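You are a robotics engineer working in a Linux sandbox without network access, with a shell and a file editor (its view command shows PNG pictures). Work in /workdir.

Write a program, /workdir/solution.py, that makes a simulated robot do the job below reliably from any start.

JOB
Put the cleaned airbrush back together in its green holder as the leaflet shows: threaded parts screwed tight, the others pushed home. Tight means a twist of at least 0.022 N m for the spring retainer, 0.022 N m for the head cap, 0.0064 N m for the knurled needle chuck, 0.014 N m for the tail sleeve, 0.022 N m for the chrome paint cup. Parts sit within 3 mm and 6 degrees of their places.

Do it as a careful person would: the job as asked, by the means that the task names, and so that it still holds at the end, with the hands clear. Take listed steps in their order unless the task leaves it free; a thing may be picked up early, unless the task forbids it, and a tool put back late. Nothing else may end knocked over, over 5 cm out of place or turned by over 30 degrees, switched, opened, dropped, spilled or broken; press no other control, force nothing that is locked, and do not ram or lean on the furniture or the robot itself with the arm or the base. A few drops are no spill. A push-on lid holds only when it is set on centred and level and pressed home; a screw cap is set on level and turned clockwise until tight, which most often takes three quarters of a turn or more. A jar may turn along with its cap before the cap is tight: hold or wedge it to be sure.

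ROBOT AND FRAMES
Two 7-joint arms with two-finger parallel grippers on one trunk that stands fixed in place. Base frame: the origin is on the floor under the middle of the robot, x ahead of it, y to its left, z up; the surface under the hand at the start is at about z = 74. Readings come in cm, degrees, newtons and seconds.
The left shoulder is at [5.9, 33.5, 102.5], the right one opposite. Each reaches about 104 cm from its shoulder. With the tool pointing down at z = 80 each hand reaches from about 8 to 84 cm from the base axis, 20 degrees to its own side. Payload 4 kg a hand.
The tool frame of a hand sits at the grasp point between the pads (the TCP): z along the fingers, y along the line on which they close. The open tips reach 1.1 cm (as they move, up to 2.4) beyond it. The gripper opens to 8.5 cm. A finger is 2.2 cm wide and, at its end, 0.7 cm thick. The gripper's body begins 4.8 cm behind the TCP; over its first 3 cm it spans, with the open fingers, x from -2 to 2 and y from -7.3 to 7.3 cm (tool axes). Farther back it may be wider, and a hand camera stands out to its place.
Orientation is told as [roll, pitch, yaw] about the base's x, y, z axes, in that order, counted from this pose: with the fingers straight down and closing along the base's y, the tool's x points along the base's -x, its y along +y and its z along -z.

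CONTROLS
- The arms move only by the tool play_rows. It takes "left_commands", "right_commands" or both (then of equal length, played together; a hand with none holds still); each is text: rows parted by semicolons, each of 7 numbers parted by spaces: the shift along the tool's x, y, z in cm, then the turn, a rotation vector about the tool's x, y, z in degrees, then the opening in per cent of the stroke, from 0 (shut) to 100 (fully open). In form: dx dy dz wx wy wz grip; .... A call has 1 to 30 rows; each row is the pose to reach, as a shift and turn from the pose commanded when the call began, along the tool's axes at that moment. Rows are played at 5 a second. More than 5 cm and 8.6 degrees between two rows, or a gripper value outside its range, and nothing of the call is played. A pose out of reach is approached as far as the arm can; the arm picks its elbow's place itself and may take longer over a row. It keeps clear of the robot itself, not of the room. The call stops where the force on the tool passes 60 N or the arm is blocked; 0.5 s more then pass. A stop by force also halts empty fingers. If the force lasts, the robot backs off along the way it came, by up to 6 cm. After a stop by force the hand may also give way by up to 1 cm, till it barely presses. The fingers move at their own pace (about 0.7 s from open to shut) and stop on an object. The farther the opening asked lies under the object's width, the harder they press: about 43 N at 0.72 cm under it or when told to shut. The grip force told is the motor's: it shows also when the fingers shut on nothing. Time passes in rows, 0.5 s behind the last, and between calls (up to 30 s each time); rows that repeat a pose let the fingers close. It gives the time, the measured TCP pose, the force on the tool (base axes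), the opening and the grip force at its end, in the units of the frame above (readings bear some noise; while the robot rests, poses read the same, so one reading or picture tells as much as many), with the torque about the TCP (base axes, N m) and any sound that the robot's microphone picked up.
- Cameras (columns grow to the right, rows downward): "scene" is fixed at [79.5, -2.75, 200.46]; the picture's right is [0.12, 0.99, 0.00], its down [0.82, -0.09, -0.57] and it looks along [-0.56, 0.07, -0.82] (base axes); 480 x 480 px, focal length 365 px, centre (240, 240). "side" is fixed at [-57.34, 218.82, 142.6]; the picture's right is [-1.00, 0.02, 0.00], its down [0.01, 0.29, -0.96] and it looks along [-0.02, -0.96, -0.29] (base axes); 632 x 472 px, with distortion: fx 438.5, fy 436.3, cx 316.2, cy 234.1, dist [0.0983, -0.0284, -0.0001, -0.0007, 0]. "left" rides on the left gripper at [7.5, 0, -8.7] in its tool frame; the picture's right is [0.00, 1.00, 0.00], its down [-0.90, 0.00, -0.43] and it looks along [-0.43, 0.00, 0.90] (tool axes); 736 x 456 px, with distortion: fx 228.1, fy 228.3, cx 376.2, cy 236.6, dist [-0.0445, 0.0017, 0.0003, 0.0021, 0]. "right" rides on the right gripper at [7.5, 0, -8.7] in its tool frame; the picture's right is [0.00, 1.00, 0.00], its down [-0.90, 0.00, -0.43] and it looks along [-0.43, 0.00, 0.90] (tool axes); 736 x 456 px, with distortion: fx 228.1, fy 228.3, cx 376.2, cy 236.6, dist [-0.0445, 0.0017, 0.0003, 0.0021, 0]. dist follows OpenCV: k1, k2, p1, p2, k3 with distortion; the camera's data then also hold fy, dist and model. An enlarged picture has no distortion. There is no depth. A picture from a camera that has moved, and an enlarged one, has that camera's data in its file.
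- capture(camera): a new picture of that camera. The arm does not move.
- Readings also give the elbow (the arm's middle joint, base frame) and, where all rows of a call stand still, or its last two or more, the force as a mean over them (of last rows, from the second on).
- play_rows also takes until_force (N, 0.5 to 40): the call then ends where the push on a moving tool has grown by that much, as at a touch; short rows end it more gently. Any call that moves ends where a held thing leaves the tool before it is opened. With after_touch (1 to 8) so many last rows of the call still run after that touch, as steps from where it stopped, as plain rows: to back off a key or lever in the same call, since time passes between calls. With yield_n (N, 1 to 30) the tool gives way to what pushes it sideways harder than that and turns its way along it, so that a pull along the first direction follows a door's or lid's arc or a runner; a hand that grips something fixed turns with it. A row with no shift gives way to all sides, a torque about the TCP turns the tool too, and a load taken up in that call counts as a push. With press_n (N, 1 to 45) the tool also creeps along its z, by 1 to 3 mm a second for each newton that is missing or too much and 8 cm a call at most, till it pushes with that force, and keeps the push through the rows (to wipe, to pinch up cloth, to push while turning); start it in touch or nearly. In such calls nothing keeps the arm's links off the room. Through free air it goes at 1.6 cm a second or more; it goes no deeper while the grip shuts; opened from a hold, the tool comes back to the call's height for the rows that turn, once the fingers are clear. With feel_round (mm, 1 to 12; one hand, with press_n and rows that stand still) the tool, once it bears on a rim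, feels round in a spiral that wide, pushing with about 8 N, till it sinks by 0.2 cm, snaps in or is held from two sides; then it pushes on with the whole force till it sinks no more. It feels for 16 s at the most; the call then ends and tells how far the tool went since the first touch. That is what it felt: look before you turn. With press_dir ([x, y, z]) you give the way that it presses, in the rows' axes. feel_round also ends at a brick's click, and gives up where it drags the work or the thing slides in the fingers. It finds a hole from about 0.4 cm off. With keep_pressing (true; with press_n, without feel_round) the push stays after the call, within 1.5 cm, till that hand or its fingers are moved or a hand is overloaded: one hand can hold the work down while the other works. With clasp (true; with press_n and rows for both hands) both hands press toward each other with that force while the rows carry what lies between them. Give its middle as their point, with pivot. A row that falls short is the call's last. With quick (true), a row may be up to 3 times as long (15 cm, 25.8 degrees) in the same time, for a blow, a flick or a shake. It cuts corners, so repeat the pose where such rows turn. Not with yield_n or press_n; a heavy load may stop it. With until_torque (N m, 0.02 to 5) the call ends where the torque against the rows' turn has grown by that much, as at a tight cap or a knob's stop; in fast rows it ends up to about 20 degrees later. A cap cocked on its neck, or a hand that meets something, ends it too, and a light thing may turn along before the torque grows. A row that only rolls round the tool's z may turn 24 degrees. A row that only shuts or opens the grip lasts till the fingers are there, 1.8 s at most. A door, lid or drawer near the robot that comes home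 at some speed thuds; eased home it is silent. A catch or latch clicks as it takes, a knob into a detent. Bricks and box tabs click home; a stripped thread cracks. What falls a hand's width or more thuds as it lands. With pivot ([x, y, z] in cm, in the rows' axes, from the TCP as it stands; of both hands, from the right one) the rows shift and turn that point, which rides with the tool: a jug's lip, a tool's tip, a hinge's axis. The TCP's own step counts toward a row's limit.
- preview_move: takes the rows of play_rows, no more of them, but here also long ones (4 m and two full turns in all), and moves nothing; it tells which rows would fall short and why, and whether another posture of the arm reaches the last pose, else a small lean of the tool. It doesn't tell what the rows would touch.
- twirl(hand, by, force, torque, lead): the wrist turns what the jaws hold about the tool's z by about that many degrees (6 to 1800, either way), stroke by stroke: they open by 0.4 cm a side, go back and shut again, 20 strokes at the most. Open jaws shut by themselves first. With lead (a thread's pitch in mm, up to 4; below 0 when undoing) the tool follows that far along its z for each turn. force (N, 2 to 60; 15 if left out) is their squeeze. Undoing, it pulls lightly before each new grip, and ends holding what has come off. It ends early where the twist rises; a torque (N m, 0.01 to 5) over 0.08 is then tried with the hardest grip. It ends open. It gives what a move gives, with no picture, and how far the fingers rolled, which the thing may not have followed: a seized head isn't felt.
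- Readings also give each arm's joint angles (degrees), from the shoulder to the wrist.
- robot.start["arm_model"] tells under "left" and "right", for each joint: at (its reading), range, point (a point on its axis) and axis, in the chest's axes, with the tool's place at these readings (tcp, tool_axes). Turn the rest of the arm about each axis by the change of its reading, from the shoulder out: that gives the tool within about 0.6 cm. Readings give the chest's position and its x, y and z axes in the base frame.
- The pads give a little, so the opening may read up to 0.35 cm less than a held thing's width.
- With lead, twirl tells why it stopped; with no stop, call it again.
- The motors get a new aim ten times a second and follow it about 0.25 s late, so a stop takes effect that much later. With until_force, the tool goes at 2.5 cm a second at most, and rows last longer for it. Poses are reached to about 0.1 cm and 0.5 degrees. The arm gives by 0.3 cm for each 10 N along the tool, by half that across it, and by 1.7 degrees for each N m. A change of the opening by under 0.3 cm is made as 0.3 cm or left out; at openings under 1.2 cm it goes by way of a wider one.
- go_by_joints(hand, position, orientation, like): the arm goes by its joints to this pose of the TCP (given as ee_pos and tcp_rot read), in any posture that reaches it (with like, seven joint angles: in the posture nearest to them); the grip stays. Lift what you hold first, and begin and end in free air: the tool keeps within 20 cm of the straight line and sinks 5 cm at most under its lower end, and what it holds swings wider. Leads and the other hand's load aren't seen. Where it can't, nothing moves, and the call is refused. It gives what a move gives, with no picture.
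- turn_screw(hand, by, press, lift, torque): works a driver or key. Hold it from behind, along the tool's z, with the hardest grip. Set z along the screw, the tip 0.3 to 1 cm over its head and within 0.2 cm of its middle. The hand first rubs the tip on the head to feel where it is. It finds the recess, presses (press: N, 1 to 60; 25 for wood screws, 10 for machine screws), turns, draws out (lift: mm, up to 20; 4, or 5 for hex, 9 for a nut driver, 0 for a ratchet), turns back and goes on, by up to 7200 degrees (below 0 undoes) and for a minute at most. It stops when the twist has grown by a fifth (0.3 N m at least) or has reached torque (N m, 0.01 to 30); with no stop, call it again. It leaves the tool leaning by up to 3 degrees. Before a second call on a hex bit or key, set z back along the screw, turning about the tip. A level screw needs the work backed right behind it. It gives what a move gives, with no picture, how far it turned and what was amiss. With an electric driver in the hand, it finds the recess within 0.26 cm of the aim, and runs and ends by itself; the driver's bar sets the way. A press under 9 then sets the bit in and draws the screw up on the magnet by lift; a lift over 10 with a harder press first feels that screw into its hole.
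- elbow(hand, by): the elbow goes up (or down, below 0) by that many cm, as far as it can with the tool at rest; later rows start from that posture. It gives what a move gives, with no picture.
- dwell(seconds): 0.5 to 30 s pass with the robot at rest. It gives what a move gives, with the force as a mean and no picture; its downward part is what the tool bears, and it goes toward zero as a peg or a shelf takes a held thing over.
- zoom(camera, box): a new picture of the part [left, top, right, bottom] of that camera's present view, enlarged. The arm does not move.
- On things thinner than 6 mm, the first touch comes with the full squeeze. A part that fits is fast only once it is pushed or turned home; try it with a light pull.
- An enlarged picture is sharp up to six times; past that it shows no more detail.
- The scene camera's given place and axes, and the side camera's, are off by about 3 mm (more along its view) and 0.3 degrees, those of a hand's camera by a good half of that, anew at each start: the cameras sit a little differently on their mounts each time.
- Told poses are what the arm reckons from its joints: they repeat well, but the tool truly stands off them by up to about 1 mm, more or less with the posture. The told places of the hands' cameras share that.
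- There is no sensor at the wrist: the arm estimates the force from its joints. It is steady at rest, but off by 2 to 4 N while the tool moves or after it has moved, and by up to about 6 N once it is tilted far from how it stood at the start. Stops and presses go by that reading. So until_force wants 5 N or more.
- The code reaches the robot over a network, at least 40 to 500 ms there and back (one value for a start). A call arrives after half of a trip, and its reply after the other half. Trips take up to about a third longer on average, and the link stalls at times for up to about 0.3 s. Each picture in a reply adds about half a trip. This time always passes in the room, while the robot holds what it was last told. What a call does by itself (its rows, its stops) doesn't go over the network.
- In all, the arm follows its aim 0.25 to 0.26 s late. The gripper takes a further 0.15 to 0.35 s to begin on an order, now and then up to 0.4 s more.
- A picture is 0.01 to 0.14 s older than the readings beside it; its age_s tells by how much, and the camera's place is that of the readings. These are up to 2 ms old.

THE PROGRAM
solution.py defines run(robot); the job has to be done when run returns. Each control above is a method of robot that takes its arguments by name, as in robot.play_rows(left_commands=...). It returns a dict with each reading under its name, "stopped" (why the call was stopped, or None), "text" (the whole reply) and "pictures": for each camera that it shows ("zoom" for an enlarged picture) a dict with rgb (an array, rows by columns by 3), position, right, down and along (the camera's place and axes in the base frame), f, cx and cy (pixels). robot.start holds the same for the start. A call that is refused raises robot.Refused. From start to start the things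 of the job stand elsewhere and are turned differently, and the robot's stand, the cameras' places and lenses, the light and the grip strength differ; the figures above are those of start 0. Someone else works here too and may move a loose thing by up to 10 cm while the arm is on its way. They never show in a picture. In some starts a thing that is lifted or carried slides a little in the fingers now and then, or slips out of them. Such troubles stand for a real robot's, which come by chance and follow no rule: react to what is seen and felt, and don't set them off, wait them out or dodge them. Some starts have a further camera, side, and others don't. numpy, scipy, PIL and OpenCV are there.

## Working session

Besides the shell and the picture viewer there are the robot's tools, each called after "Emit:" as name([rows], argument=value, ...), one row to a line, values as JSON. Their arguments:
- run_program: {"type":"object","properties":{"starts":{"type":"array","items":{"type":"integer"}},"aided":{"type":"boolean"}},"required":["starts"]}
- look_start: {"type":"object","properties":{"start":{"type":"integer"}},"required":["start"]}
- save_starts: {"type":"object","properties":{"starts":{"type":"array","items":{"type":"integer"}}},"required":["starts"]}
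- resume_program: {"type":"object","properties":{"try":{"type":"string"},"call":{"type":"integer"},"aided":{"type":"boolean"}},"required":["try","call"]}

Start 0 reads:
t: 0.0
left_ee_pos: [43.33, 15.45, 106.24]
left_tcp_rot: [0.0, 0.0, -0.2]
left_wrist_force: [0.0, 0.0, 0.0]
left_ft_torque: [0.0, 0.0, 0.0]
left_width: 8.51
left_finger_force: 0.2
left_joint angles: [-6.1, 19.3, -43.6, 85.7, 13.4, 80.3, 142.0]
left_elbow: [19.3, 35.22, 142.31]
right_ee_pos: [50.35, -35.91, 99.47]
right_tcp_rot: [0.0, -0.1, 0.0]
right_wrist_force: [0.0, 0.0, 0.0]
right_ft_torque: [0.0, 0.0, 0.0]
right_width: 8.51
right_finger_force: 0.1
right_joint angles: [35.2, 29.0, 60.4, 91.6, -26.0, 74.6, -150.8]
right_elbow: [23.59, -21.7, 138.99]
chest position: [0.0, -0.01, 102.49]
chest axes: [[1.0, 0.0004, 0.0], [-0.0004, 1.0, 0.0], [0.0, 0.0, 1.0]]
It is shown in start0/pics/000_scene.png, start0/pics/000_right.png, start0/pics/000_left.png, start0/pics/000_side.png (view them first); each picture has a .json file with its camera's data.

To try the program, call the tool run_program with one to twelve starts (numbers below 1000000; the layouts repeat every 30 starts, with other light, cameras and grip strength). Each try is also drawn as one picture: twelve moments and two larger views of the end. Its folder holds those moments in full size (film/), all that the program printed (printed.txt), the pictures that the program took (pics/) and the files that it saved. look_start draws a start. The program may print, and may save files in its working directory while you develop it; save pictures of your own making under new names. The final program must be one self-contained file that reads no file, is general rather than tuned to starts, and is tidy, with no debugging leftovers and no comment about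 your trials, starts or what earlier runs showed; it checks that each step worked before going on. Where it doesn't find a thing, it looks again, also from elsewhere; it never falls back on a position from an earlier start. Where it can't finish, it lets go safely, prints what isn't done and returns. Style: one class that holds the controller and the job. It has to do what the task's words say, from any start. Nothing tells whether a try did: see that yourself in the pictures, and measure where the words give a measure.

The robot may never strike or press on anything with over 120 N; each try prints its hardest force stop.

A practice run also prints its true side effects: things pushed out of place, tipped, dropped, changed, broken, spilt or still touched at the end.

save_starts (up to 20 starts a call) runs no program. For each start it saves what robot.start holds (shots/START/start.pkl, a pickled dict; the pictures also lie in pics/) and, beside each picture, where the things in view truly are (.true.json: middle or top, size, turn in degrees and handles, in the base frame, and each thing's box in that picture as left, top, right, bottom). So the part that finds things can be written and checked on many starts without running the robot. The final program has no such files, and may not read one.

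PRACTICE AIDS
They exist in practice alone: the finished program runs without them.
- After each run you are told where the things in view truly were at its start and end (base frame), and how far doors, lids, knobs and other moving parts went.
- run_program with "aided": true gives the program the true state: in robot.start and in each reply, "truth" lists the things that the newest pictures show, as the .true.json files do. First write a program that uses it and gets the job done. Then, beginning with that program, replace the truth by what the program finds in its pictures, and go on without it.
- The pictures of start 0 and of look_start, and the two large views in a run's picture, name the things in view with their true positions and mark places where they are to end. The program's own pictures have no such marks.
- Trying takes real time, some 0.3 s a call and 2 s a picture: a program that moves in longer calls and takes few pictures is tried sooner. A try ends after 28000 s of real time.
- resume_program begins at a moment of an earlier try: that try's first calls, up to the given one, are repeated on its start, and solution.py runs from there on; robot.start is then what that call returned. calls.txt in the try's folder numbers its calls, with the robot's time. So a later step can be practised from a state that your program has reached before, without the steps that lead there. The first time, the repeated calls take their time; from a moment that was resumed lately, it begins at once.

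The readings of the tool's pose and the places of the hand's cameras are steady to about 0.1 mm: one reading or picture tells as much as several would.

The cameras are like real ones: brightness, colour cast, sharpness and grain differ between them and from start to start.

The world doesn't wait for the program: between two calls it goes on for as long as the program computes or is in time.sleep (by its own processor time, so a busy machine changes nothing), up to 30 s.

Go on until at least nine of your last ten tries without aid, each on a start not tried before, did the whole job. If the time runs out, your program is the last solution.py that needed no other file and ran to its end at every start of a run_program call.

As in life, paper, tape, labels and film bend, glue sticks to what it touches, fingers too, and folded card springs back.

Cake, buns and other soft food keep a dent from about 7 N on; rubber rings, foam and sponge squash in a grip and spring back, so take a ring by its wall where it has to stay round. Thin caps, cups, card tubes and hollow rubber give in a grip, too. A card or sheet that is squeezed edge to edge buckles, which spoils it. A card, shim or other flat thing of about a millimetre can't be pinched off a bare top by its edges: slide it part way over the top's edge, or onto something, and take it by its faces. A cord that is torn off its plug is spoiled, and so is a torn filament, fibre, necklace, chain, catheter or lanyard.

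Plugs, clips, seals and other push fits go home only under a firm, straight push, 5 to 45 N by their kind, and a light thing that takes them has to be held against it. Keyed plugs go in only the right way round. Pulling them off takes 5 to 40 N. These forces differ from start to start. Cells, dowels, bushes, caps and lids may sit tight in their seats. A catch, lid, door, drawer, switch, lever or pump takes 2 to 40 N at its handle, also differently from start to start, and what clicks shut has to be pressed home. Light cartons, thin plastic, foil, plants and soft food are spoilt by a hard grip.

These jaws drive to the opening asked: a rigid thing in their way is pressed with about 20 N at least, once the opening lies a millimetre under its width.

```bash
cd /workdir; ls -laR . | head -50; cat start0/pics/*.json; nproc; free -g; python3 -c "import cv2, numpy, scipy; print(cv2.__version__, numpy.__version__, scipy.__version__)"
```

```text
.:
total 16
drwxr-xr-x  4 agent agent 4096 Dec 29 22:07 .
drwxr-xr-x 22 root  root  4096 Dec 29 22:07 ..
drwxr-xr-x  2 agent agent 4096 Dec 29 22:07 pics
drwxr-xr-x  3 agent agent 4096 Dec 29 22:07 start0

./pics:
total 8
drwxr-xr-x 2 agent agent 4096 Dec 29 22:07 .
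drwxr-xr-x 4 agent agent 4096 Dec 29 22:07 ..

./start0:
total 12
drwxr-xr-x 3 agent agent 4096 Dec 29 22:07 .
drwxr-xr-x 4 agent agent 4096 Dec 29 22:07 ..
drwxr-xr-x 2 agent agent 4096 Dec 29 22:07 pics

./start0/pics:
total 1640
drwxr-xr-x 2 agent agent   4096 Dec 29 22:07 .
drwxr-xr-x 3 agent agent   4096 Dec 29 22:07 ..
-rw-r--r-- 1 agent agent    272 Jan  1  1970 000_left.json
-rw-r--r-- 1 agent agent 494304 Jan  1  1970 000_left.png
-rw-r--r-- 1 agent agent    268 Jan  1  1970 000_right.json
-rw-r--r-- 1 agent agent 443186 Jan  1  1970 000_right.png
-rw-r--r-- 1 agent agent    193 Jan  1  1970 000_scene.json
-rw-r--r-- 1 agent agent 330777 Jan  1  1970 000_scene.png
-rw-r--r-- 1 agent agent    274 Jan  1  1970 000_side.json
-rw-r--r-- 1 agent agent 377460 Jan  1  1970 000_side.png
{"position": [35.79, 15.48, 114.98], "right": [0.0022, 1.0, -0.0002], "down": [0.9026, -0.002, 0.4305], "along": [0.4305, -0.0011, -0.9026], "f": 228.1, "cx": 376.2, "cy": 236.6, "fy": 228.3, "dist": [-0.0445, 0.0017, 0.0003, 0.0021, 0], "model": "radial", "age_s": 0.043}{"position": [42.79, -35.84, 108.33], "right": [-0.001, 1.0, -0.0], "down": [0.9022, 0.001, 0.4314], "along": [0.4314, 0.0005, -0.9022], "f": 228.1, "cx": 376.2, "cy": 236.6, "fy": 228.3, "dist": [-0.0445, 0.0017, 0.0003, 0.0021, 0], "model": "radial", "age_s": 0.023}{"position": [79.5, -2.75, 200.46], "right": [0.1151, 0.9934, 0.0], "down": [0.8185, -0.0948, -0.5666], "along": [-0.5629, 0.0652, -0.824], "f": 365.4, "cx": 240.0, "cy": 240.0, "age_s": 0.049}{"position": [-57.34, 218.82, 142.6], "right": [-0.9998, 0.0207, 0.0], "down": [0.006, 0.2884, -0.9575], "along": [-0.0198, -0.9573, -0.2884], "f": 438.5, "cx": 316.2, "cy": 234.1, "fy": 436.3, "dist": [0.0983, -0.0284, -0.0001, -0.0007, 0], "model": "radial", "age_s":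 0.1}2
               total        used        free      shared  buff/cache   available
Mem:               3           0           3           0           0           3
Swap:              0           0           0
4.12.0 2.3.5 1.16.1
```

View /workdir/start0/pics/000_scene.png

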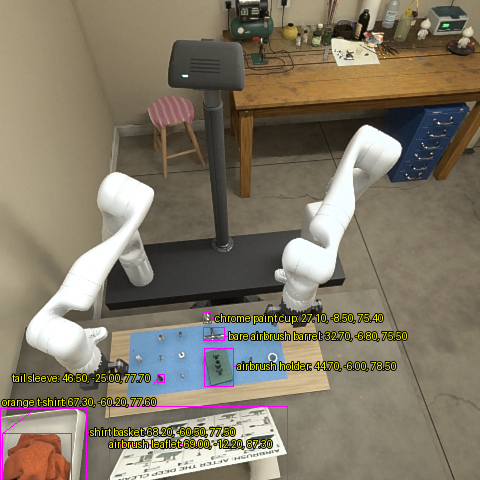

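View /workdir/start0/pics/000_right.png

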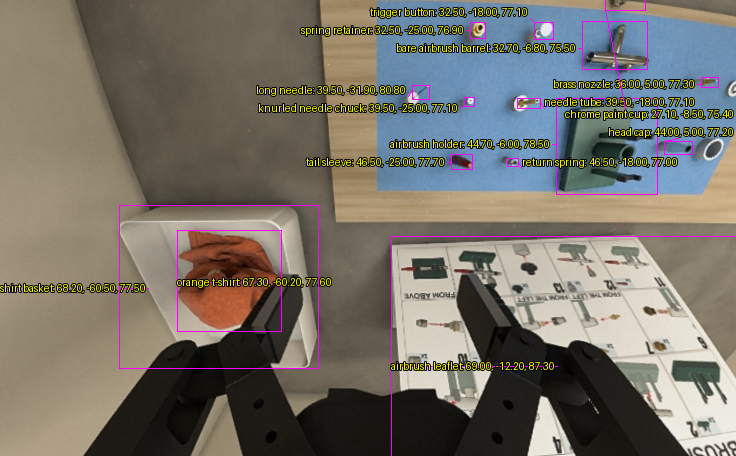

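View /workdir/start0/pics/000_left.png

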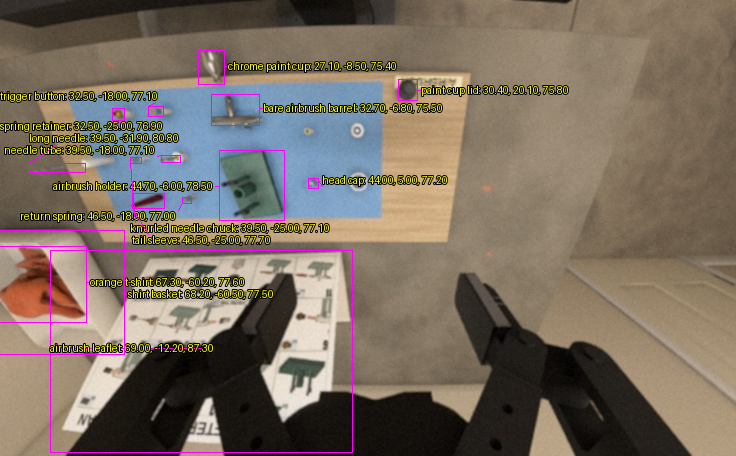

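View /workdir/start0/pics/000_side.png

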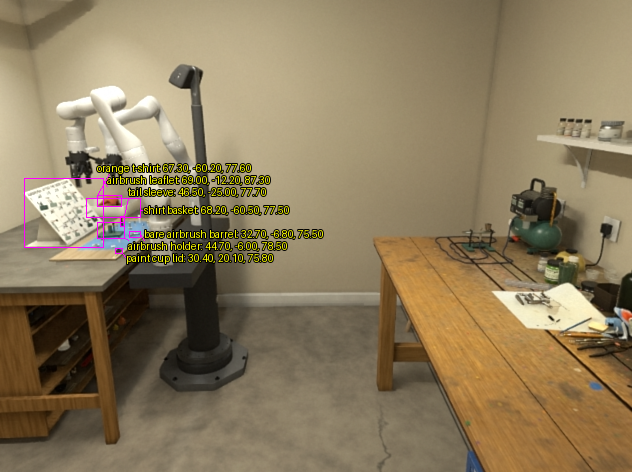

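Emit:
save_starts(starts=[0,1,2,3,4,5,6,7,8,9,10,11,12,13,14,15,16,17,18,19])

```text
shots/0: start.pkl, pics/000_scene.true.json, pics/000_right.true.json, pics/000_left.true.json, pics/000_side.true.json
shots/1: start.pkl, pics/000_scene.true.json, pics/000_right.true.json, pics/000_left.true.json, pics/000_side.true.json
shots/2: start.pkl, pics/000_scene.true.json, pics/000_right.true.json, pics/000_left.true.json, pics/000_side.true.json
shots/3: start.pkl, pics/000_scene.true.json, pics/000_right.true.json, pics/000_left.true.json, pics/000_side.true.json
shots/4: start.pkl, pics/000_scene.true.json, pics/000_right.true.json, pics/000_left.true.json, pics/000_side.true.json
shots/5: start.pkl, pics/000_scene.true.json, pics/000_right.true.json, pics/000_left.true.json, pics/000_side.true.json
shots/6: start.pkl, pics/000_scene.true.json, pics/000_right.true.json, pics/000_left.true.json, pics/000_side.true.json
shots/7: start.pkl, pics/000_scene.true.json, pics/000_right.true.json, pics/000_left.true.json, pics/000_side.true.json
shots/8: start.pkl, pics/000_scene.true.json, pics/000_right.true.json, pics/000_left.true.json, pics/000_side.true.json
shots/9: start.pkl, pics/000_scene.true.json, pics/000_right.true.json, pics/000_left.true.json, pics/000_side.true.json
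shots/10: start.pkl, pics/000_scene.true.json, pics/000_right.true.json, pics/000_left.true.json, pics/000_side.true.json
shots/11: start.pkl, pics/000_scene.true.json, pics/000_right.true.json, pics/000_left.true.json, pics/000_side.true.json
shots/12: start.pkl, pics/000_scene.true.json, pics/000_right.true.json, pics/000_left.true.json, pics/000_side.true.json
shots/13: start.pkl, pics/000_scene.true.json, pics/000_right.true.json, pics/000_left.true.json, pics/000_side.true.json
shots/14: start.pkl, pics/000_scene.true.json, pics/000_right.true.json, pics/000_left.true.json, pics/000_side.true.json
shots/15: start.pkl, pics/000_scene.true.json, pics/000_right.true.json, pics/000_left.true.json, pics/000_side.true.json
shots/16: start.pkl, pics/000_scene.true.json, pics/000_right.true.json, pics/000_left.true.json, pics/000_side.true.json
shots/17: start.pkl, pics/000_scene.true.json, pics/000_right.true.json, pics/000_left.true.json, pics/000_side.true.json
shots/18: start.pkl, pics/000_scene.true.json, pics/000_right.true.json, pics/000_left.true.json, pics/000_side.true.json
shots/19: start.pkl, pics/000_scene.true.json, pics/000_right.true.json, pics/000_left.true.json, pics/000_side.true.json
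```

Emit:
look_start(start=1)

```text
t: 0.0
left_ee_pos: [48.04, 25.43, 102.97]
left_tcp_rot: [-0.1, 0.0, 0.0]
left_wrist_force: [0.0, 0.0, 0.0]
left_ft_torque: [0.0, 0.0, 0.0]
left_width: 8.52
left_finger_force: 0.1
left_joint angles: [-14.6, 20.9, -34.9, 88.0, 12.1, 75.0, 158.3]
left_elbow: [20.01, 37.3, 141.89]
right_ee_pos: [44.51, -11.42, 104.34]
right_tcp_rot: [0.0, 0.0, 0.0]
right_wrist_force: [0.0, 0.0, 0.0]
right_ft_torque: [0.0, 0.0, 0.0]
right_width: 8.52
right_finger_force: 0.0
right_joint angles: [6.8, 22.0, -32.8, 83.3, 12.0, 78.2, 139.8]
right_elbow: [21.41, -31.78, 141.6]
chest position: [-0.01, 0.01, 102.48]
chest axes: [[1.0, 0.0, 0.0], [0.0, 1.0, 0.0], [0.0, 0.0, 1.0]]
pictures: runs/002_start1/pics/000_scene.png, runs/002_start1/pics/000_right.png, runs/002_start1/pics/000_left.png, runs/002_start1/pics/000_side.png
```

```bash
cd /workdir; ls shots/0 shots/0/pics; python3 -c "
import json,glob
for c in ['scene','right','left','side']:
    d=json.load(open(f'shots/0/pics/000_{c}.true.json'))
    print(c)
    for x in (d if isinstance(d,list) else d.items()): print('  ',x)
import pickle
s=pickle.load(open('shots/0/start.pkl','rb'))
for k,v in s.items():
    if k!='pictures': print(k,':',v)
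for k,v in s['pictures'].items(): print(k,{a:b for a,b in v.items() if a!='rgb'})
"
```

```text
shots/0:
pics
start.pkl

shots/0/pics:
000_left.json
000_left.png
000_left.true.json
000_right.json
000_right.png
000_right.true.json
000_scene.json
000_scene.png
000_scene.true.json
000_side.json
000_side.png
000_side.true.json
scene
   ('time_s', 0.0)
   ('things', [{'name': 'airbrush holder', 'centre': [44.7, -6.0, 78.5], 'size': [11.0, 7.6, 7.3], 'yaw': -172.0, 'tilt': 0, 'foot_top_z': [74.9, 82.2], 'box': [204, 348, 233, 386]}, {'name': 'bare airbrush barrel', 'centre': [32.7, -6.8, 75.5], 'size': [4.1, 1.3, 7.0], 'yaw': 0.0, 'tilt': 89, 'foot_top_z': [74.7, 76.3], 'box': [203, 327, 224, 340]}, {'name': 'return spring', 'centre': [46.5, -18.0, 77.0], 'size': [0.8, 0.8, 1.4], 'yaw': -90.0, 'tilt': 0, 'foot_top_z': [76.3, 77.7]}, {'name': 'trigger button', 'centre': [32.5, -18.0, 77.1], 'size': [1.2, 1.2, 2.0], 'yaw': -90.0, 'tilt': 0, 'foot_top_z': [76.1, 78.1]}, {'name': 'needle tube', 'centre': [39.5, -18.0, 77.1], 'size': [0.8, 0.8, 4.4], 'yaw': -90.0, 'tilt': 0, 'foot_top_z': [74.9, 79.3]}, {'name': 'spring retainer', 'centre': [32.5, -25.0, 76.9], 'size': [1.2, 1.2, 1.6], 'yaw': -90.0, 'tilt': 0, 'foot_top_z': [76.0, 77.7]}, {'name': 'brass nozzle', 'centre': [36.0, 5.0, 77.3], 'size': [0.7, 0.7, 1.8], 'yaw': -90.0, 'tilt': 0, 'foot_top_z': [76.3, 78.2]}, {'name': 'head cap', 'centre': [44.0, 5.0, 77.2], 'size': [1.2, 1.2, 2.3], 'yaw': -90.0, 'tilt': 0, 'foot_top_z': [76.1, 78.4]}, {'name': 'long needle', 'centre': [39.5, -31.9, 80.8], 'size': [0.1, 0.1, 11.9], 'yaw': -90.0, 'tilt': 1, 'foot_top_z': [74.9, 86.8]}, {'name': 'knurled needle chuck', 'centre': [39.5, -25.0, 77.1], 'size': [0.8, 0.8, 1.2], 'yaw': -90.0, 'tilt': 0, 'foot_top_z': [76.5, 77.7]}, {'name': 'tail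 sleeve', 'centre': [46.5, -25.0, 77.7], 'size': [1.3, 1.3, 5.7], 'yaw': -90.0, 'tilt': 0, 'foot_top_z': [74.9, 80.6], 'box': [157, 374, 164, 382]}, {'name': 'chrome paint cup', 'centre': [27.1, -8.5, 75.4], 'size': [2.6, 2.6, 3.4], 'yaw': -174.0, 'tilt': 94, 'foot_top_z': [74.0, 76.9], 'box': [203, 312, 211, 323]}, {'name': 'paint cup lid', 'centre': [30.4, 20.1, 75.8], 'size': [2.8, 2.8, 1.8], 'yaw': -154.0, 'tilt': 0, 'foot_top_z': [74.9, 76.7]}, {'name': 'airbrush leaflet', 'centre': [69.0, -12.2, 87.3], 'size': [42.0, 19.3, 26.5], 'yaw': -87.0, 'tilt': 0, 'foot_top_z': [74.0, 100.5], 'box': [109, 406, 287, 480]}, {'name': 'orange t-shirt', 'centre': [67.3, -60.2, 77.6], 'corners': [[57.4, -67.2, 74.8], [62.2, -70.3, 74.8], [79.1, -55.4, 75.2], [70.8, -50.2, 74.6]], 'top_z': 85.5, 'own_corners': [[67.8, -68.1, 74.5], [66.9, -60.9, 74.5], [77.1, -55.2, 74.5], [59.6, -65.7, 74.5]], 'lies_open': 0.21, 'neck': [69.6, -51.8, 74.9], 'box': [2, 433, 71, 480]}, {'name': 'shirt basket', 'centre': [68.2, -60.5, 77.5], 'size': [30.0, 24.0, 7.0], 'yaw': 0.0, 'tilt': 0, 'foot_top_z': [74.0, 81.0], 'box': [0, 408, 86, 480]}])
right
   ('time_s', 0.0)
   ('things', [{'name': 'airbrush holder', 'centre': [44.7, -6.0, 78.5], 'size': [11.0, 7.6, 7.3], 'yaw': -172.0, 'tilt': 0, 'foot_top_z': [74.9, 82.2], 'box': [556, 98, 657, 194]}, {'name': 'bare airbrush barrel', 'centre': [32.7, -6.8, 75.5], 'size': [4.1, 1.3, 7.0], 'yaw': 0.0, 'tilt': 89, 'foot_top_z': [74.7, 76.3], 'box': [582, 21, 647, 69]}, {'name': 'return spring', 'centre': [46.5, -18.0, 77.0], 'size': [0.8, 0.8, 1.4], 'yaw': -90.0, 'tilt': 0, 'foot_top_z': [76.3, 77.7], 'box': [507, 158, 518, 166]}, {'name': 'trigger button', 'centre': [32.5, -18.0, 77.1], 'size': [1.2, 1.2, 2.0], 'yaw': -90.0, 'tilt': 0, 'foot_top_z': [76.1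, 78.1], 'box': [534, 22, 553, 39]}, {'name': 'needle tube', 'centre': [39.5, -18.0, 77.1], 'size': [0.8, 0.8, 4.4], 'yaw': -90.0, 'tilt': 0, 'foot_top_z': [74.9, 79.3], 'box': [517, 98, 540, 108]}, {'name': 'spring retainer', 'centre': [32.5, -25.0, 76.9], 'size': [1.2, 1.2, 1.6], 'yaw': -90.0, 'tilt': 0, 'foot_top_z': [76.0, 77.7], 'box': [470, 22, 485, 38]}, {'name': 'brass nozzle', 'centre': [36.0, 5.0, 77.3], 'size': [0.7, 0.7, 1.8], 'yaw': -90.0, 'tilt': 0, 'foot_top_z': [76.3, 78.2], 'box': [701, 77, 718, 87]}, {'name': 'head cap', 'centre': [44.0, 5.0, 77.2], 'size': [1.2, 1.2, 2.3], 'yaw': -90.0, 'tilt': 0, 'foot_top_z': [76.1, 78.4], 'box': [664, 141, 692, 154]}, {'name': 'long needle', 'centre': [39.5, -31.9, 80.8], 'size': [0.1, 0.1, 11.9], 'yaw': -90.0, 'tilt': 1, 'foot_top_z': [74.9, 86.8], 'box': [412, 85, 429, 99]}, {'name': 'knurled needle chuck', 'centre': [39.5, -25.0, 77.1], 'size': [0.8, 0.8, 1.2], 'yaw': -90.0, 'tilt': 0, 'foot_top_z': [76.5, 77.7], 'box': [464, 97, 474, 106]}, {'name': 'tail sleeve', 'centre': [46.5, -25.0, 77.7], 'size': [1.3, 1.3, 5.7], 'yaw': -90.0, 'tilt': 0, 'foot_top_z': [74.9, 80.6], 'box': [451, 154, 472, 169]}, {'name': 'chrome paint cup', 'centre': [27.1, -8.5, 75.4], 'size': [2.6, 2.6, 3.4], 'yaw': -174.0, 'tilt': 94, 'foot_top_z': [74.0, 76.9], 'box': [605, -37, 645, 10]}, {'name': 'paint cup lid', 'centre': [30.4, 20.1, 75.8], 'size': [2.8, 2.8, 1.8], 'yaw': -154.0, 'tilt': 0, 'foot_top_z': [74.9, 76.7]}, {'name': 'airbrush leaflet', 'centre': [69.0, -12.2, 87.3], 'size': [42.0, 19.3, 26.5], 'yaw': -87.0, 'tilt': 0, 'foot_top_z': [74.0, 100.5], 'box': [391, 236, 797, 501]}, {'name': 'orange t-shirt', 'centre': [67.3, -60.2, 77.6], 'corners': [[57.4, -67.2, 74.8], [62.2, -70.3, 74.8], [79.1, -55.4, 75.2], [70.8, -50.2,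 74.6]], 'top_z': 85.5, 'own_corners': [[67.8, -68.1, 74.5], [66.9, -60.9, 74.5], [77.1, -55.2, 74.5], [59.6, -65.7, 74.5]], 'lies_open': 0.21, 'neck': [69.6, -51.8, 74.9], 'box': [177, 230, 281, 331]}, {'name': 'shirt basket', 'centre': [68.2, -60.5, 77.5], 'size': [30.0, 24.0, 7.0], 'yaw': 0.0, 'tilt': 0, 'foot_top_z': [74.0, 81.0], 'box': [119, 205, 318, 368]}])
left
   ('time_s', 0.0)
   ('things', [{'name': 'airbrush holder', 'centre': [44.7, -6.0, 78.5], 'size': [11.0, 7.6, 7.3], 'yaw': -172.0, 'tilt': 0, 'foot_top_z': [74.9, 82.2], 'box': [219, 150, 284, 220]}, {'name': 'bare airbrush barrel', 'centre': [32.7, -6.8, 75.5], 'size': [4.1, 1.3, 7.0], 'yaw': 0.0, 'tilt': 89, 'foot_top_z': [74.7, 76.3], 'box': [211, 94, 259, 125]}, {'name': 'return spring', 'centre': [46.5, -18.0, 77.0], 'size': [0.8, 0.8, 1.4], 'yaw': -90.0, 'tilt': 0, 'foot_top_z': [76.3, 77.7], 'box': [182, 197, 191, 203]}, {'name': 'trigger button', 'centre': [32.5, -18.0, 77.1], 'size': [1.2, 1.2, 2.0], 'yaw': -90.0, 'tilt': 0, 'foot_top_z': [76.1, 78.1], 'box': [148, 106, 163, 116]}, {'name': 'needle tube', 'centre': [39.5, -18.0, 77.1], 'size': [0.8, 0.8, 4.4], 'yaw': -90.0, 'tilt': 0, 'foot_top_z': [74.9, 79.3], 'box': [161, 155, 180, 162]}, {'name': 'spring retainer', 'centre': [32.5, -25.0, 76.9], 'size': [1.2, 1.2, 1.6], 'yaw': -90.0, 'tilt': 0, 'foot_top_z': [76.0, 77.7], 'box': [112, 108, 124, 120]}, {'name': 'brass nozzle', 'centre': [36.0, 5.0, 77.3], 'size': [0.7, 0.7, 1.8], 'yaw': -90.0, 'tilt': 0, 'foot_top_z': [76.3, 78.2]}, {'name': 'head cap', 'centre': [44.0, 5.0, 77.2], 'size': [1.2, 1.2, 2.3], 'yaw': -90.0, 'tilt': 0, 'foot_top_z': [76.1, 78.4], 'box': [308, 178, 318, 188]}, {'name': 'long needle', 'centre': [39.5, -31.9, 80.8], 'size': [0.1, 0.1, 11.9], 'yaw': -90.0, 'tilt': 1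, 'foot_top_z': [74.9, 86.8], 'box': [29, 163, 85, 172]}, {'name': 'knurled needle chuck', 'centre': [39.5, -25.0, 77.1], 'size': [0.8, 0.8, 1.2], 'yaw': -90.0, 'tilt': 0, 'foot_top_z': [76.5, 77.7], 'box': [130, 157, 141, 163]}, {'name': 'tail sleeve', 'centre': [46.5, -25.0, 77.7], 'size': [1.3, 1.3, 5.7], 'yaw': -90.0, 'tilt': 0, 'foot_top_z': [74.9, 80.6], 'box': [132, 193, 164, 208]}, {'name': 'chrome paint cup', 'centre': [27.1, -8.5, 75.4], 'size': [2.6, 2.6, 3.4], 'yaw': -174.0, 'tilt': 94, 'foot_top_z': [74.0, 76.9], 'box': [198, 50, 224, 84]}, {'name': 'paint cup lid', 'centre': [30.4, 20.1, 75.8], 'size': [2.8, 2.8, 1.8], 'yaw': -154.0, 'tilt': 0, 'foot_top_z': [74.9, 76.7], 'box': [398, 79, 417, 100]}, {'name': 'airbrush leaflet', 'centre': [69.0, -12.2, 87.3], 'size': [42.0, 19.3, 26.5], 'yaw': -87.0, 'tilt': 0, 'foot_top_z': [74.0, 100.5], 'box': [50, 250, 352, 452]}, {'name': 'orange t-shirt', 'centre': [67.3, -60.2, 77.6], 'corners': [[57.4, -67.2, 74.8], [62.2, -70.3, 74.8], [79.1, -55.4, 75.2], [70.8, -50.2, 74.6]], 'top_z': 85.5, 'own_corners': [[67.8, -68.1, 74.5], [66.9, -60.9, 74.5], [77.1, -55.2, 74.5], [59.6, -65.7, 74.5]], 'lies_open': 0.21, 'neck': [69.6, -51.8, 74.9], 'box': [-2, 246, 86, 322]}, {'name': 'shirt basket', 'centre': [68.2, -60.5, 77.5], 'size': [30.0, 24.0, 7.0], 'yaw': 0.0, 'tilt': 0, 'foot_top_z': [74.0, 81.0], 'box': [-31, 230, 124, 354]}])
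side
   ('time_s', 0.0)
   ('things', [{'name': 'airbrush holder', 'centre': [44.7, -6.0, 78.5], 'size': [11.0, 7.6, 7.3], 'yaw': -172.0, 'tilt': 0, 'foot_top_z': [74.9, 82.2], 'box': [97, 222, 124, 238]}, {'name': 'bare airbrush barrel', 'centre': [32.7, -6.8, 75.5], 'size': [4.1, 1.3, 7.0], 'yaw': 0.0, 'tilt': 89, 'foot_top_z': [74.7, 76.3], 'box': [129, 231, 140, 237]}, {'name': 'return spring', 'centre': [46.5, -18.0, 77.0], 'size': [0.8, 0.8, 1.4], 'yaw': -90.0, 'tilt': 0, 'foot_top_z': [76.3, 77.7]}, {'name': 'trigger button', 'centre': [32.5, -18.0, 77.1], 'size': [1.2, 1.2, 2.0], 'yaw': -90.0, 'tilt': 0, 'foot_top_z': [76.1, 78.1]}, {'name': 'needle tube', 'centre': [39.5, -18.0, 77.1], 'size': [0.8, 0.8, 4.4], 'yaw': -90.0, 'tilt': 0, 'foot_top_z': [74.9, 79.3]}, {'name': 'spring retainer', 'centre': [32.5, -25.0, 76.9], 'size': [1.2, 1.2, 1.6], 'yaw': -90.0, 'tilt': 0, 'foot_top_z': [76.0, 77.7]}, {'name': 'brass nozzle', 'centre': [36.0, 5.0, 77.3], 'size': [0.7, 0.7, 1.8], 'yaw': -90.0, 'tilt': 0, 'foot_top_z': [76.3, 78.2]}, {'name': 'head cap', 'centre': [44.0, 5.0, 77.2], 'size': [1.2, 1.2, 2.3], 'yaw': -90.0, 'tilt': 0, 'foot_top_z': [76.1, 78.4]}, {'name': 'long needle', 'centre': [39.5, -31.9, 80.8], 'size': [0.1, 0.1, 11.9], 'yaw': -90.0, 'tilt': 1, 'foot_top_z': [74.9, 86.8]}, {'name': 'knurled needle chuck', 'centre': [39.5, -25.0, 77.1], 'size': [0.8, 0.8, 1.2], 'yaw': -90.0, 'tilt': 0, 'foot_top_z': [76.5, 77.7]}, {'name': 'tail sleeve', 'centre': [46.5, -25.0, 77.7], 'size': [1.3, 1.3, 5.7], 'yaw': -90.0, 'tilt': 0, 'foot_top_z': [74.9, 80.6], 'box': [120, 216, 124, 226]}, {'name': 'chrome paint cup', 'centre': [27.1, -8.5, 75.4], 'size': [2.6, 2.6, 3.4], 'yaw': -174.0, 'tilt': 94, 'foot_top_z': [74.0, 76.9]}, {'name': 'paint cup lid', 'centre': [30.4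, 20.1, 75.8], 'size': [2.8, 2.8, 1.8], 'yaw': -154.0, 'tilt': 0, 'foot_top_z': [74.9, 76.7], 'box': [115, 248, 122, 253]}, {'name': 'airbrush leaflet', 'centre': [69.0, -12.2, 87.3], 'size': [42.0, 19.3, 26.5], 'yaw': -87.0, 'tilt': 0, 'foot_top_z': [74.0, 100.5], 'box': [24, 178, 103, 247]}, {'name': 'orange t-shirt', 'centre': [67.3, -60.2, 77.6], 'corners': [[57.4, -67.2, 74.8], [62.2, -70.3, 74.8], [79.1, -55.4, 75.2], [70.8, -50.2, 74.6]], 'top_z': 85.5, 'own_corners': [[67.8, -68.1, 74.5], [66.9, -60.9, 74.5], [77.1, -55.2, 74.5], [59.6, -65.7, 74.5]], 'lies_open': 0.21, 'neck': [69.6, -51.8, 74.9], 'box': [97, 195, 121, 206]}, {'name': 'shirt basket', 'centre': [68.2, -60.5, 77.5], 'size': [30.0, 24.0, 7.0], 'yaw': 0.0, 'tilt': 0, 'foot_top_z': [74.0, 81.0], 'box': [86, 198, 140, 217]}])
stopped : None
text : t: 0.0
left_ee_pos: [43.33, 15.45, 106.24]
left_tcp_rot: [0.0, 0.0, -0.2]
left_wrist_force: [0.0, 0.0, 0.0]
left_ft_torque: [0.0, 0.0, 0.0]
left_width: 8.51
left_finger_force: 0.2
left_joint angles: [-6.1, 19.3, -43.6, 85.7, 13.4, 80.3, 142.0]
left_elbow: [19.3, 35.22, 142.31]
right_ee_pos: [50.35, -35.91, 99.47]
right_tcp_rot: [0.0, -0.1, 0.0]
right_wrist_force: [0.0, 0.0, 0.0]
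right_ft_torque: [0.0, 0.0, 0.0]
right_width: 8.51
right_finger_force: 0.1
right_joint angles: [35.2, 29.0, 60.4, 91.6, -26.0, 74.6, -150.8]
right_elbow: [23.59, -21.7, 138.99]
chest position: [0.0, -0.01, 102.49]
chest axes: [[1.0, 0.0004, 0.0], [-0.0004, 1.0, 0.0], [0.0, 0.0, 1.0]]
t : 0.0
left_ee_pos : [43.33, 15.45, 106.24]
left_tcp_rot : [0.0, 0.0, -0.2]
left_wrist_force : [0.0, 0.0, 0.0]
left_ft_torque : [0.0, 0.0, 0.0]
left_width : 8.51
left_finger_force : 0.2
left_joint angles : [-6.1, 19.3, -43.6, 85.7, 13.4, 80.3, 142.0]
left_elbow : [19.3, 35.22, 142.31]
right_ee_pos : [50.35, -35.91, 99.47]
right_tcp_rot : [0.0, -0.1, 0.0]
right_wrist_force : [0.0, 0.0, 0.0]
right_ft_torque : [0.0, 0.0, 0.0]
right_width : 8.51
right_finger_force : 0.1
right_joint angles : [35.2, 29.0, 60.4, 91.6, -26.0, 74.6, -150.8]
right_elbow : [23.59, -21.7, 138.99]
chest position : [0.0, -0.01, 102.49]
chest axes : [[1.0, 0.0004, 0.0], [-0.0004, 1.0, 0.0], [0.0, 0.0, 1.0]]
arm_model : {'left': {'at': [-6.1, 19.29, -43.65, 85.72, 13.36, 80.29, 142.0], 'range': [[-175.0, 175.0], [-126.0, 126.0], [-175.0, 175.0], [2.0, 145.0], [-175.0, 175.0], [-117.0, 117.0], [-175.0, 175.0]], 'point': [[6.0, 33.0, -12.84], [5.94, 33.53, 0.0], [12.79, 34.91, 19.86], [19.34, 35.14, 39.86], [35.12, 21.94, 36.5], [43.32, 15.47, 34.72], [43.32, 15.44, 17.98]], 'axis': [[0.0, 0.0, -1.0], [-0.1063, 0.9943, 0.0], [0.3286, 0.0351, 0.9438], [0.5709, 0.7887, -0.2281], [0.7749, -0.6094, -0.1679], [0.6182, 0.7861, -0.0002], [0.0005, -0.0007, -1.0]], 'slides': [False, False, False, False, False, False, False], 'tcp': [43.32, 15.44, 3.77], 'tool_axes': [[-1.0, 0.0031, -0.0005], [0.0031, 1.0, -0.0007], [0.0005, -0.0007, -1.0]]}, 'right': {'at': [35.16, 29.03, 60.44, 91.62, -25.98, 74.6, -150.79], 'range': [[-175.0, 175.0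], [-126.0, 126.0], [-175.0, 175.0], [2.0, 145.0], [-175.0, 175.0], [-117.0, 117.0], [-175.0, 175.0]], 'point': [[6.0, -33.0, -12.84], [6.31, -33.44, 0.0], [15.02, -28.08, 18.39], [23.59, -21.67, 36.52], [41.35, -30.94, 30.75], [50.28, -35.91, 27.95], [50.31, -35.9, 11.21]], 'axis': [[0.0, 0.0, 1.0], [-0.5758, 0.8176, 0.0], [-0.3968, -0.2794, -0.8744], [0.3378, 0.8413, -0.4221], [-0.842, 0.4705, 0.264], [0.4879, 0.8729, 0.0004], [-0.0016, 0.0005, 1.0]], 'slides': [False, False, False, False, False, False, False], 'tcp': [50.34, -35.9, -3.0], 'tool_axes': [[-1.0, -0.0001, -0.0016], [-0.0001, 1.0, -0.0005], [0.0016, -0.0005, -1.0]]}}
scene {'position': array([ 79.5 ,  -2.75, 200.46]), 'right': array([0.1151, 0.9934, 0.    ]), 'down': array([ 0.8185, -0.0948, -0.5666]), 'along': array([-0.5629,  0.0652, -0.824 ]), 'f': 365.4, 'cx': 240.0, 'cy': 240.0, 'age_s': 0.049}
right {'position': array([ 42.79, -35.84, 108.33]), 'right': array([-0.001,  1.   , -0.   ]), 'down': array([0.9022, 0.001 , 0.4314]), 'along': array([ 4.314e-01,  5.000e-04, -9.022e-01]), 'f': 228.1, 'cx': 376.2, 'cy': 236.6, 'fy': 228.3, 'dist': array([-0.0445,  0.0017,  0.0003,  0.0021,  0.    ]), 'model': 'radial', 'age_s': 0.023}
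left {'position': array([ 35.79,  15.48, 114.98]), 'right': array([ 2.2e-03,  1.0e+00, -2.0e-04]), 'down': array([ 0.9026, -0.002 ,  0.4305]), 'along': array([ 0.4305, -0.0011, -0.9026]), 'f': 228.1, 'cx': 376.2, 'cy': 236.6, 'fy': 228.3, 'dist': array([-0.0445,  0.0017,  0.0003,  0.0021,  0.    ]), 'model': 'radial', 'age_s': 0.043}
side {'position': array([-57.34, 218.82, 142.6 ]), 'right': array([-0.9998,  0.0207,  0.    ]), 'down': array([ 0.006 ,  0.2884, -0.9575]), 'along': array([-0.0198, -0.9573, -0.2884]), 'f': 438.5, 'cx': 316.2, 'cy': 234.1, 'fy': 436.3, 'dist': array([ 0.0983, -0.0284, -0.0001, -0.0007,  0.    ]), 'model': 'radial', 'age_s': 0.1}
```

View /workdir/runs/002_start1/pics/000_right.png

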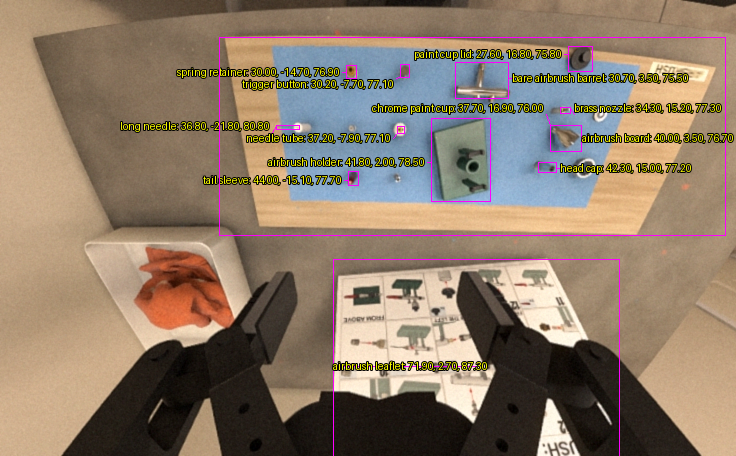

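```bash
cd /workdir; mkdir -p dev; cat > dev/lib.py <<'EOF'
import numpy as np, cv2, pickle
from scipy.spatial.transform import Rotation as Rot
R0 = np.diag([-1.0, 1.0, -1.0])
def rpy2R(r): return Rot.from_euler('xyz', r, degrees=True).as_matrix() @ R0
def R2rpy(R): return Rot.from_matrix(R @ R0.T).as_euler('xyz', degrees=True)
def unit(v):
    v = np.asarray(v, float); return v / np.linalg.norm(v)
def rot(axis, deg): return Rot.from_rotvec(unit(axis) * np.radians(deg)).as_matrix()
class B:
    def __init__(s, robot):
        s.r = robot; s.last = robot.start; s.cmd = {}; s.grip = {}
        for h in ('left', 'right'):
            s.cmd[h] = s.pose(h); s.grip[h] = min(100, s.last[h + '_width'] / 8.5 * 100)
    def pose(s, h): return np.array(s.last[h + '_ee_pos'], float), rpy2R(s.last[h + '_tcp_rot'])
    def move(s, h, p, R=None, grip=None, step=4.0, astep=8.0, hold=0, **kw):
        p0, Ra = s.cmd[h]; p = np.array(p, float); R = Ra if R is None else R
        g = s.grip[h] if grip is None else grip
        rv = Rot.from_matrix(Ra.T @ R).as_rotvec(degrees=True)
        n = int(max(1, np.ceil(np.linalg.norm(p - p0) / step), np.ceil(np.linalg.norm(rv) / astep)))
        i = 0
        while i < n:
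            m = min(30 - hold, n - i); pc, Rc = s.cmd[h]; rows = []
            for k in list(range(i + 1, i + m + 1)) + [i + m] * hold:
                pk = p0 + (p - p0) * k / n; Rk = Ra @ Rot.from_rotvec(rv * k / n, degrees=True).as_matrix()
                rows.append(' '.join('%.4f' % v for v in [*(Rc.T @ (pk - pc)), *Rot.from_matrix(Rc.T @ Rk).as_rotvec(degrees=True), g]))
            s.last = s.r.play_rows(**{h + '_commands': ';'.join(rows)}, **kw)
            s.cmd[h] = (pk, Rk); i += m; s.grip[h] = g
            if s.last['stopped']:
                print('stopped', s.last['stopped']); s.cmd[h] = s.pose(h); break
        return s.last
EOF
cat > dev/e1.py <<'EOF'
def run(robot):
    b = B(robot)
    r = b.move('right', [46, -12, 104], rpy2R([0, -35, 0]))
    print(r['text']); print(r.keys(), r['pictures'].keys())
    r = robot.capture(camera='right'); print(r['text'])
    for box in ([200,30,400,180],[350,30,550,180],[200,150,400,300],[350,150,550,300]):
        r = robot.zoom(camera='right', box=box); print(r['text'], r['pictures']['zoom']['rgb'].shape, {k:v for k,v in r['pictures']['zoom'].items() if k!='rgb'})
    r = b.move('right', [50, -12, 108], rpy2R([0, -65, 0]))
    r = robot.capture(camera='right'); print(r['text'])
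EOF
cat dev/lib.py dev/e1.py > solution.py
```

```text
(no output)
```

Emit:
run_program(starts=[0], aided=true)

```text
start 0: the program ran to its end; ended at 5 s after 8 calls; force stops 0; side effects: none; picture: runs/003_start0/film.png
truly, at the start (base frame, cm): airbrush holder middle [44.7, -6.0, 78.5], turned -172.0 degrees; bare airbrush barrel middle [32.7, -6.8, 75.5], turned 0.0 degrees; return spring middle [46.5, -18.0, 77.0], turned -90.0 degrees; trigger button middle [32.5, -18.0, 77.1], turned -90.0 degrees; needle tube middle [39.5, -18.0, 77.1], turned -90.0 degrees; spring retainer middle [32.5, -25.0, 76.9], turned -90.0 degrees; brass nozzle middle [36.0, 5.0, 77.3], turned -90.0 degrees; head cap middle [44.0, 5.0, 77.2], turned -90.0 degrees; long needle middle [39.5, -31.9, 80.8], turned -90.0 degrees; knurled needle chuck middle [39.5, -25.0, 77.1], turned -90.0 degrees; tail sleeve middle [46.5, -25.0, 77.7], turned -90.0 degrees; chrome paint cup middle [27.1, -8.5, 75.4], turned -174.0 degrees; paint cup lid middle [30.4, 20.1, 75.8], turned -154.0 degrees; airbrush leaflet middle [69.0, -12.2, 87.3], turned -87.0 degrees; orange t-shirt middle [67.3, -60.2, 77.6], its own corners (two of the hem, then the upper outer ends) [[67.8, -68.1, 74.5], [66.9, -60.9, 74.5], [77.1, -55.2, 74.5], [59.6, -65.7, 74.5]], the middle of its top edge [69.6, -51.8, 74.9], 21% lying open; shirt basket middle [68.2, -60.5, 77.5], turned 0.0 degrees
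truly, at the end (base frame, cm): airbrush holder middle [44.7, -6.0, 78.5], turned -172.0 degrees; bare airbrush barrel middle [32.7, -6.8, 75.5], turned 0.0 degrees; return spring middle [46.5, -18.0, 77.0], turned -90.0 degrees; trigger button middle [32.5, -18.0, 77.1], turned -90.0 degrees; needle tube middle [39.5, -18.0, 77.1], turned -90.0 degrees; spring retainer middle [32.5, -25.0, 76.9], turned -90.0 degrees; head cap middle [44.0, 5.0, 77.2], turned -90.0 degrees; long needle middle [39.5, -31.9, 80.8], turned -90.0 degrees; knurled needle chuck middle [39.5, -25.0, 77.1], turned -90.0 degrees; tail sleeve middle [46.5, -25.0, 77.7], turned -90.0 degrees; chrome paint cup middle [27.1, -8.5, 75.4], turned -174.0 degrees; paint cup lid middle [30.4, 20.1, 75.8], turned -154.0 degrees; airbrush leaflet middle [69.0, -12.2, 87.3], turned -87.0 degrees; airbrush board middle [42.0, -6.5, 76.7], turned -90.0 degrees
t: 2.2
left_ee_pos: [43.32, 15.45, 106.23]
left_tcp_rot: [0.0, 0.0, -0.2]
left_wrist_force: [-0.3, -0.8, -0.5]
left_ft_torque: [0.06, -0.15, 0.11]
left_width: 8.51
left_finger_force: 0.1
left_joint angles: [-6.1, 19.3, -43.6, 85.7, 13.3, 80.3, 142.0]
left_elbow: [19.31, 35.09, 142.29]
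right_ee_pos: [45.95, -11.96, 104.03]
right_tcp_rot: [0.0, -35.1, 0.0]
right_wrist_force: [0.8, 0.0, 1.1]
right_ft_torque: [0.12, -0.18, -0.01]
right_width: 8.51
right_finger_force: 0.0
right_joint angles: [113.6, 33.4, 105.1, 116.3, -36.0, 41.0, -175.3]
right_elbow: [-2.31, -10.81, 137.32]
right joints allow a turn about the tool's z of: [0.0, -360.0]
chest position: [0.0, -0.01, 102.49]
chest axes: [[1.0, 0.0, 0.0], [0.0, 1.0, 0.0], [0.0, 0.0, 1.0]]
dict_keys(['stopped', 'text', 't', 'left_ee_pos', 'left_tcp_rot', 'left_wrist_force', 'left_ft_torque', 'left_width', 'left_finger_force', 'left_joint angles', 'left_elbow', 'right_ee_pos', 'right_tcp_rot', 'right_wrist_force', 'right_ft_torque', 'right_width', 'right_finger_force', 'right_joint angles', 'right_elbow', "right joints allow a turn about the tool's z of", 'chest position', 'chest axes', 'truth', 'pictures']) dict_keys([])
taken
2.74 times; it has an f, cx and cy of its own (454, 736, 3) {'position': array([ 34.75, -11.94, 106.98]), 'right': array([-0.0017,  1.    ,  0.0016]), 'down': array([ 4.928e-01, -6.000e-04,  8.701e-01]), 'along': array([ 0.8701,  0.0023, -0.4928]), 'f': 624.0, 'cx': 595.7, 'cy': 609.4, 'age_s': 0.046}
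2.78 times; it has an f, cx and cy of its own (454, 736, 3) {'position': array([ 34.76, -11.98, 106.98]), 'right': array([-0.0022,  1.    ,  0.0018]), 'down': array([ 4.932e-01, -5.000e-04,  8.699e-01]), 'along': array([ 0.8699,  0.0027, -0.4933]), 'f': 633.2, 'cx': 149.9, 'cy': 612.1, 'age_s': 0.022}
2.92 times; it has an f, cx and cy of its own (454, 736, 3) {'position': array([ 34.76, -11.99, 106.98]), 'right': array([-0.0024,  1.    ,  0.0019]), 'down': array([ 4.936e-01, -4.000e-04,  8.697e-01]), 'along': array([ 0.8697,  0.003 , -0.4936]), 'f': 666.5, 'cx': 601.2, 'cy': 262.8, 'age_s': 0.022}
2.95 times; it has an f, cx and cy of its own (454, 736, 3) {'position': array([ 34.77, -12.  , 106.98]), 'right': array([-0.0027,  1.    ,  0.0019]), 'down': array([ 4.939e-01, -3.000e-04,  8.696e-01]), 'along': array([ 0.8696,  0.0032, -0.4939]), 'f': 672.1, 'cx': 143.6, 'cy': 262.8, 'age_s': 0.045}
taken
```

```bash
cd /workdir; ls -R runs/003_start0; cat runs/003_start0/calls.txt
```

```text
runs/003_start0:
calls.txt
film
film.png
pics
printed.txt
solution.py

runs/003_start0/film:
00_0s.png
01_0s.png
02_0s.png
03_0s.png
04_0s.png
05_0s.png
06_5s.png
07_5s.png
08_5s.png
09_5s.png
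10_5s.png
11_5s.png

runs/003_start0/pics:
000_left.json
000_left.png
000_right.json
000_right.png
000_scene.json
000_scene.png
000_side.json
000_side.png
002_right.json
002_right.png
003_zoom.json
003_zoom.png
004_zoom.json
004_zoom.png
005_zoom.json
005_zoom.png
006_zoom.json
006_zoom.png
008_right.json
008_right.png
1 2.2 s play_rows
2 2.3 s capture
3 2.4 s zoom
4 2.5 s zoom
5 2.6 s zoom
6 2.8 s zoom
7 4.4 s play_rows
8 4.5 s capture
```

View /workdir/runs/003_start0/film.png

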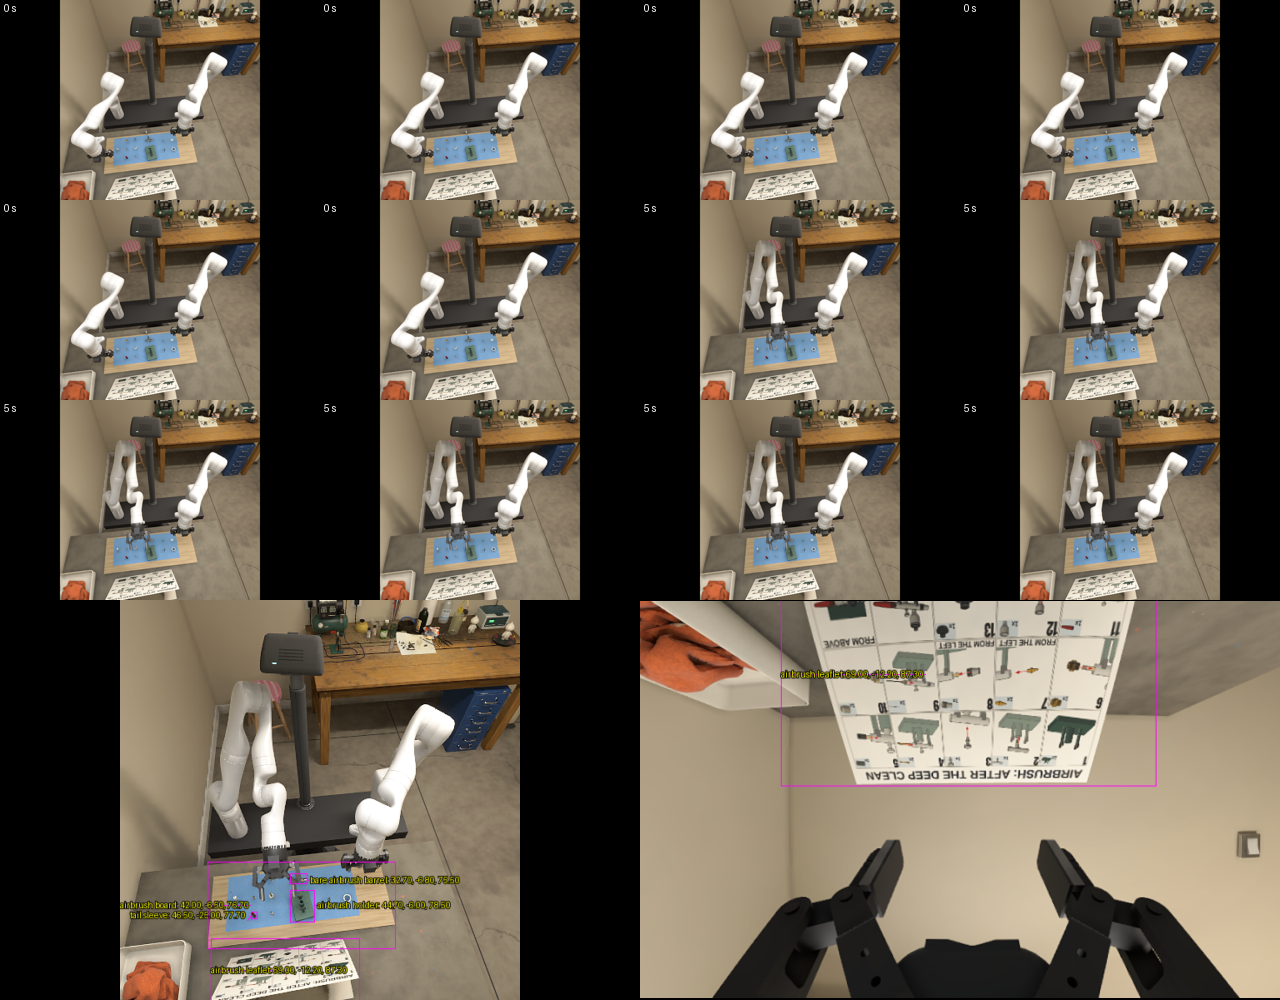

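```bash
cd /workdir; cat > dev/e1.py <<'EOF'
def run(robot):
    b = B(robot)
    r = b.move('right', [46, -12, 104], rpy2R([0, -50, 0]), hold=3)
    r = robot.capture(camera='right')
    c = r['pictures']['right']
    ctr = np.array([69.0, -12.2, 87.3]); a = np.radians(3)
    u = np.array([np.sin(a), -np.cos(a), 0]); hz = np.array([np.cos(a), np.sin(a), 0]); v = unit(hz * 13.5 + np.array([0, 0, 26.5]))
    for i in range(3):
        for j in range(5):
            P = ctr + u * (j - 2) * 8.2 + v * (7.7 - i * 8.9)
            d = P - c['position']; x = d @ c['right'] / (d @ c['along']); y = d @ c['down'] / (d @ c['along'])
            k = 1 - 0.0445 * (x * x + y * y)
            px = c['cx'] + c['f'] * x * k; py = c['cy'] + c['f'] * y * k
            box = [int(px - 50), int(py - 37), int(px + 50), int(py + 37)]
            z = robot.zoom(camera='right', box=box)['pictures']['zoom']
            cv2.imwrite('panel_%02d.png' % (i * 5 + j + 1), z['rgb'][::-1, ::-1, ::-1])
EOF
cat dev/lib.py dev/e1.py > solution.py
```

```text
(no output)
```

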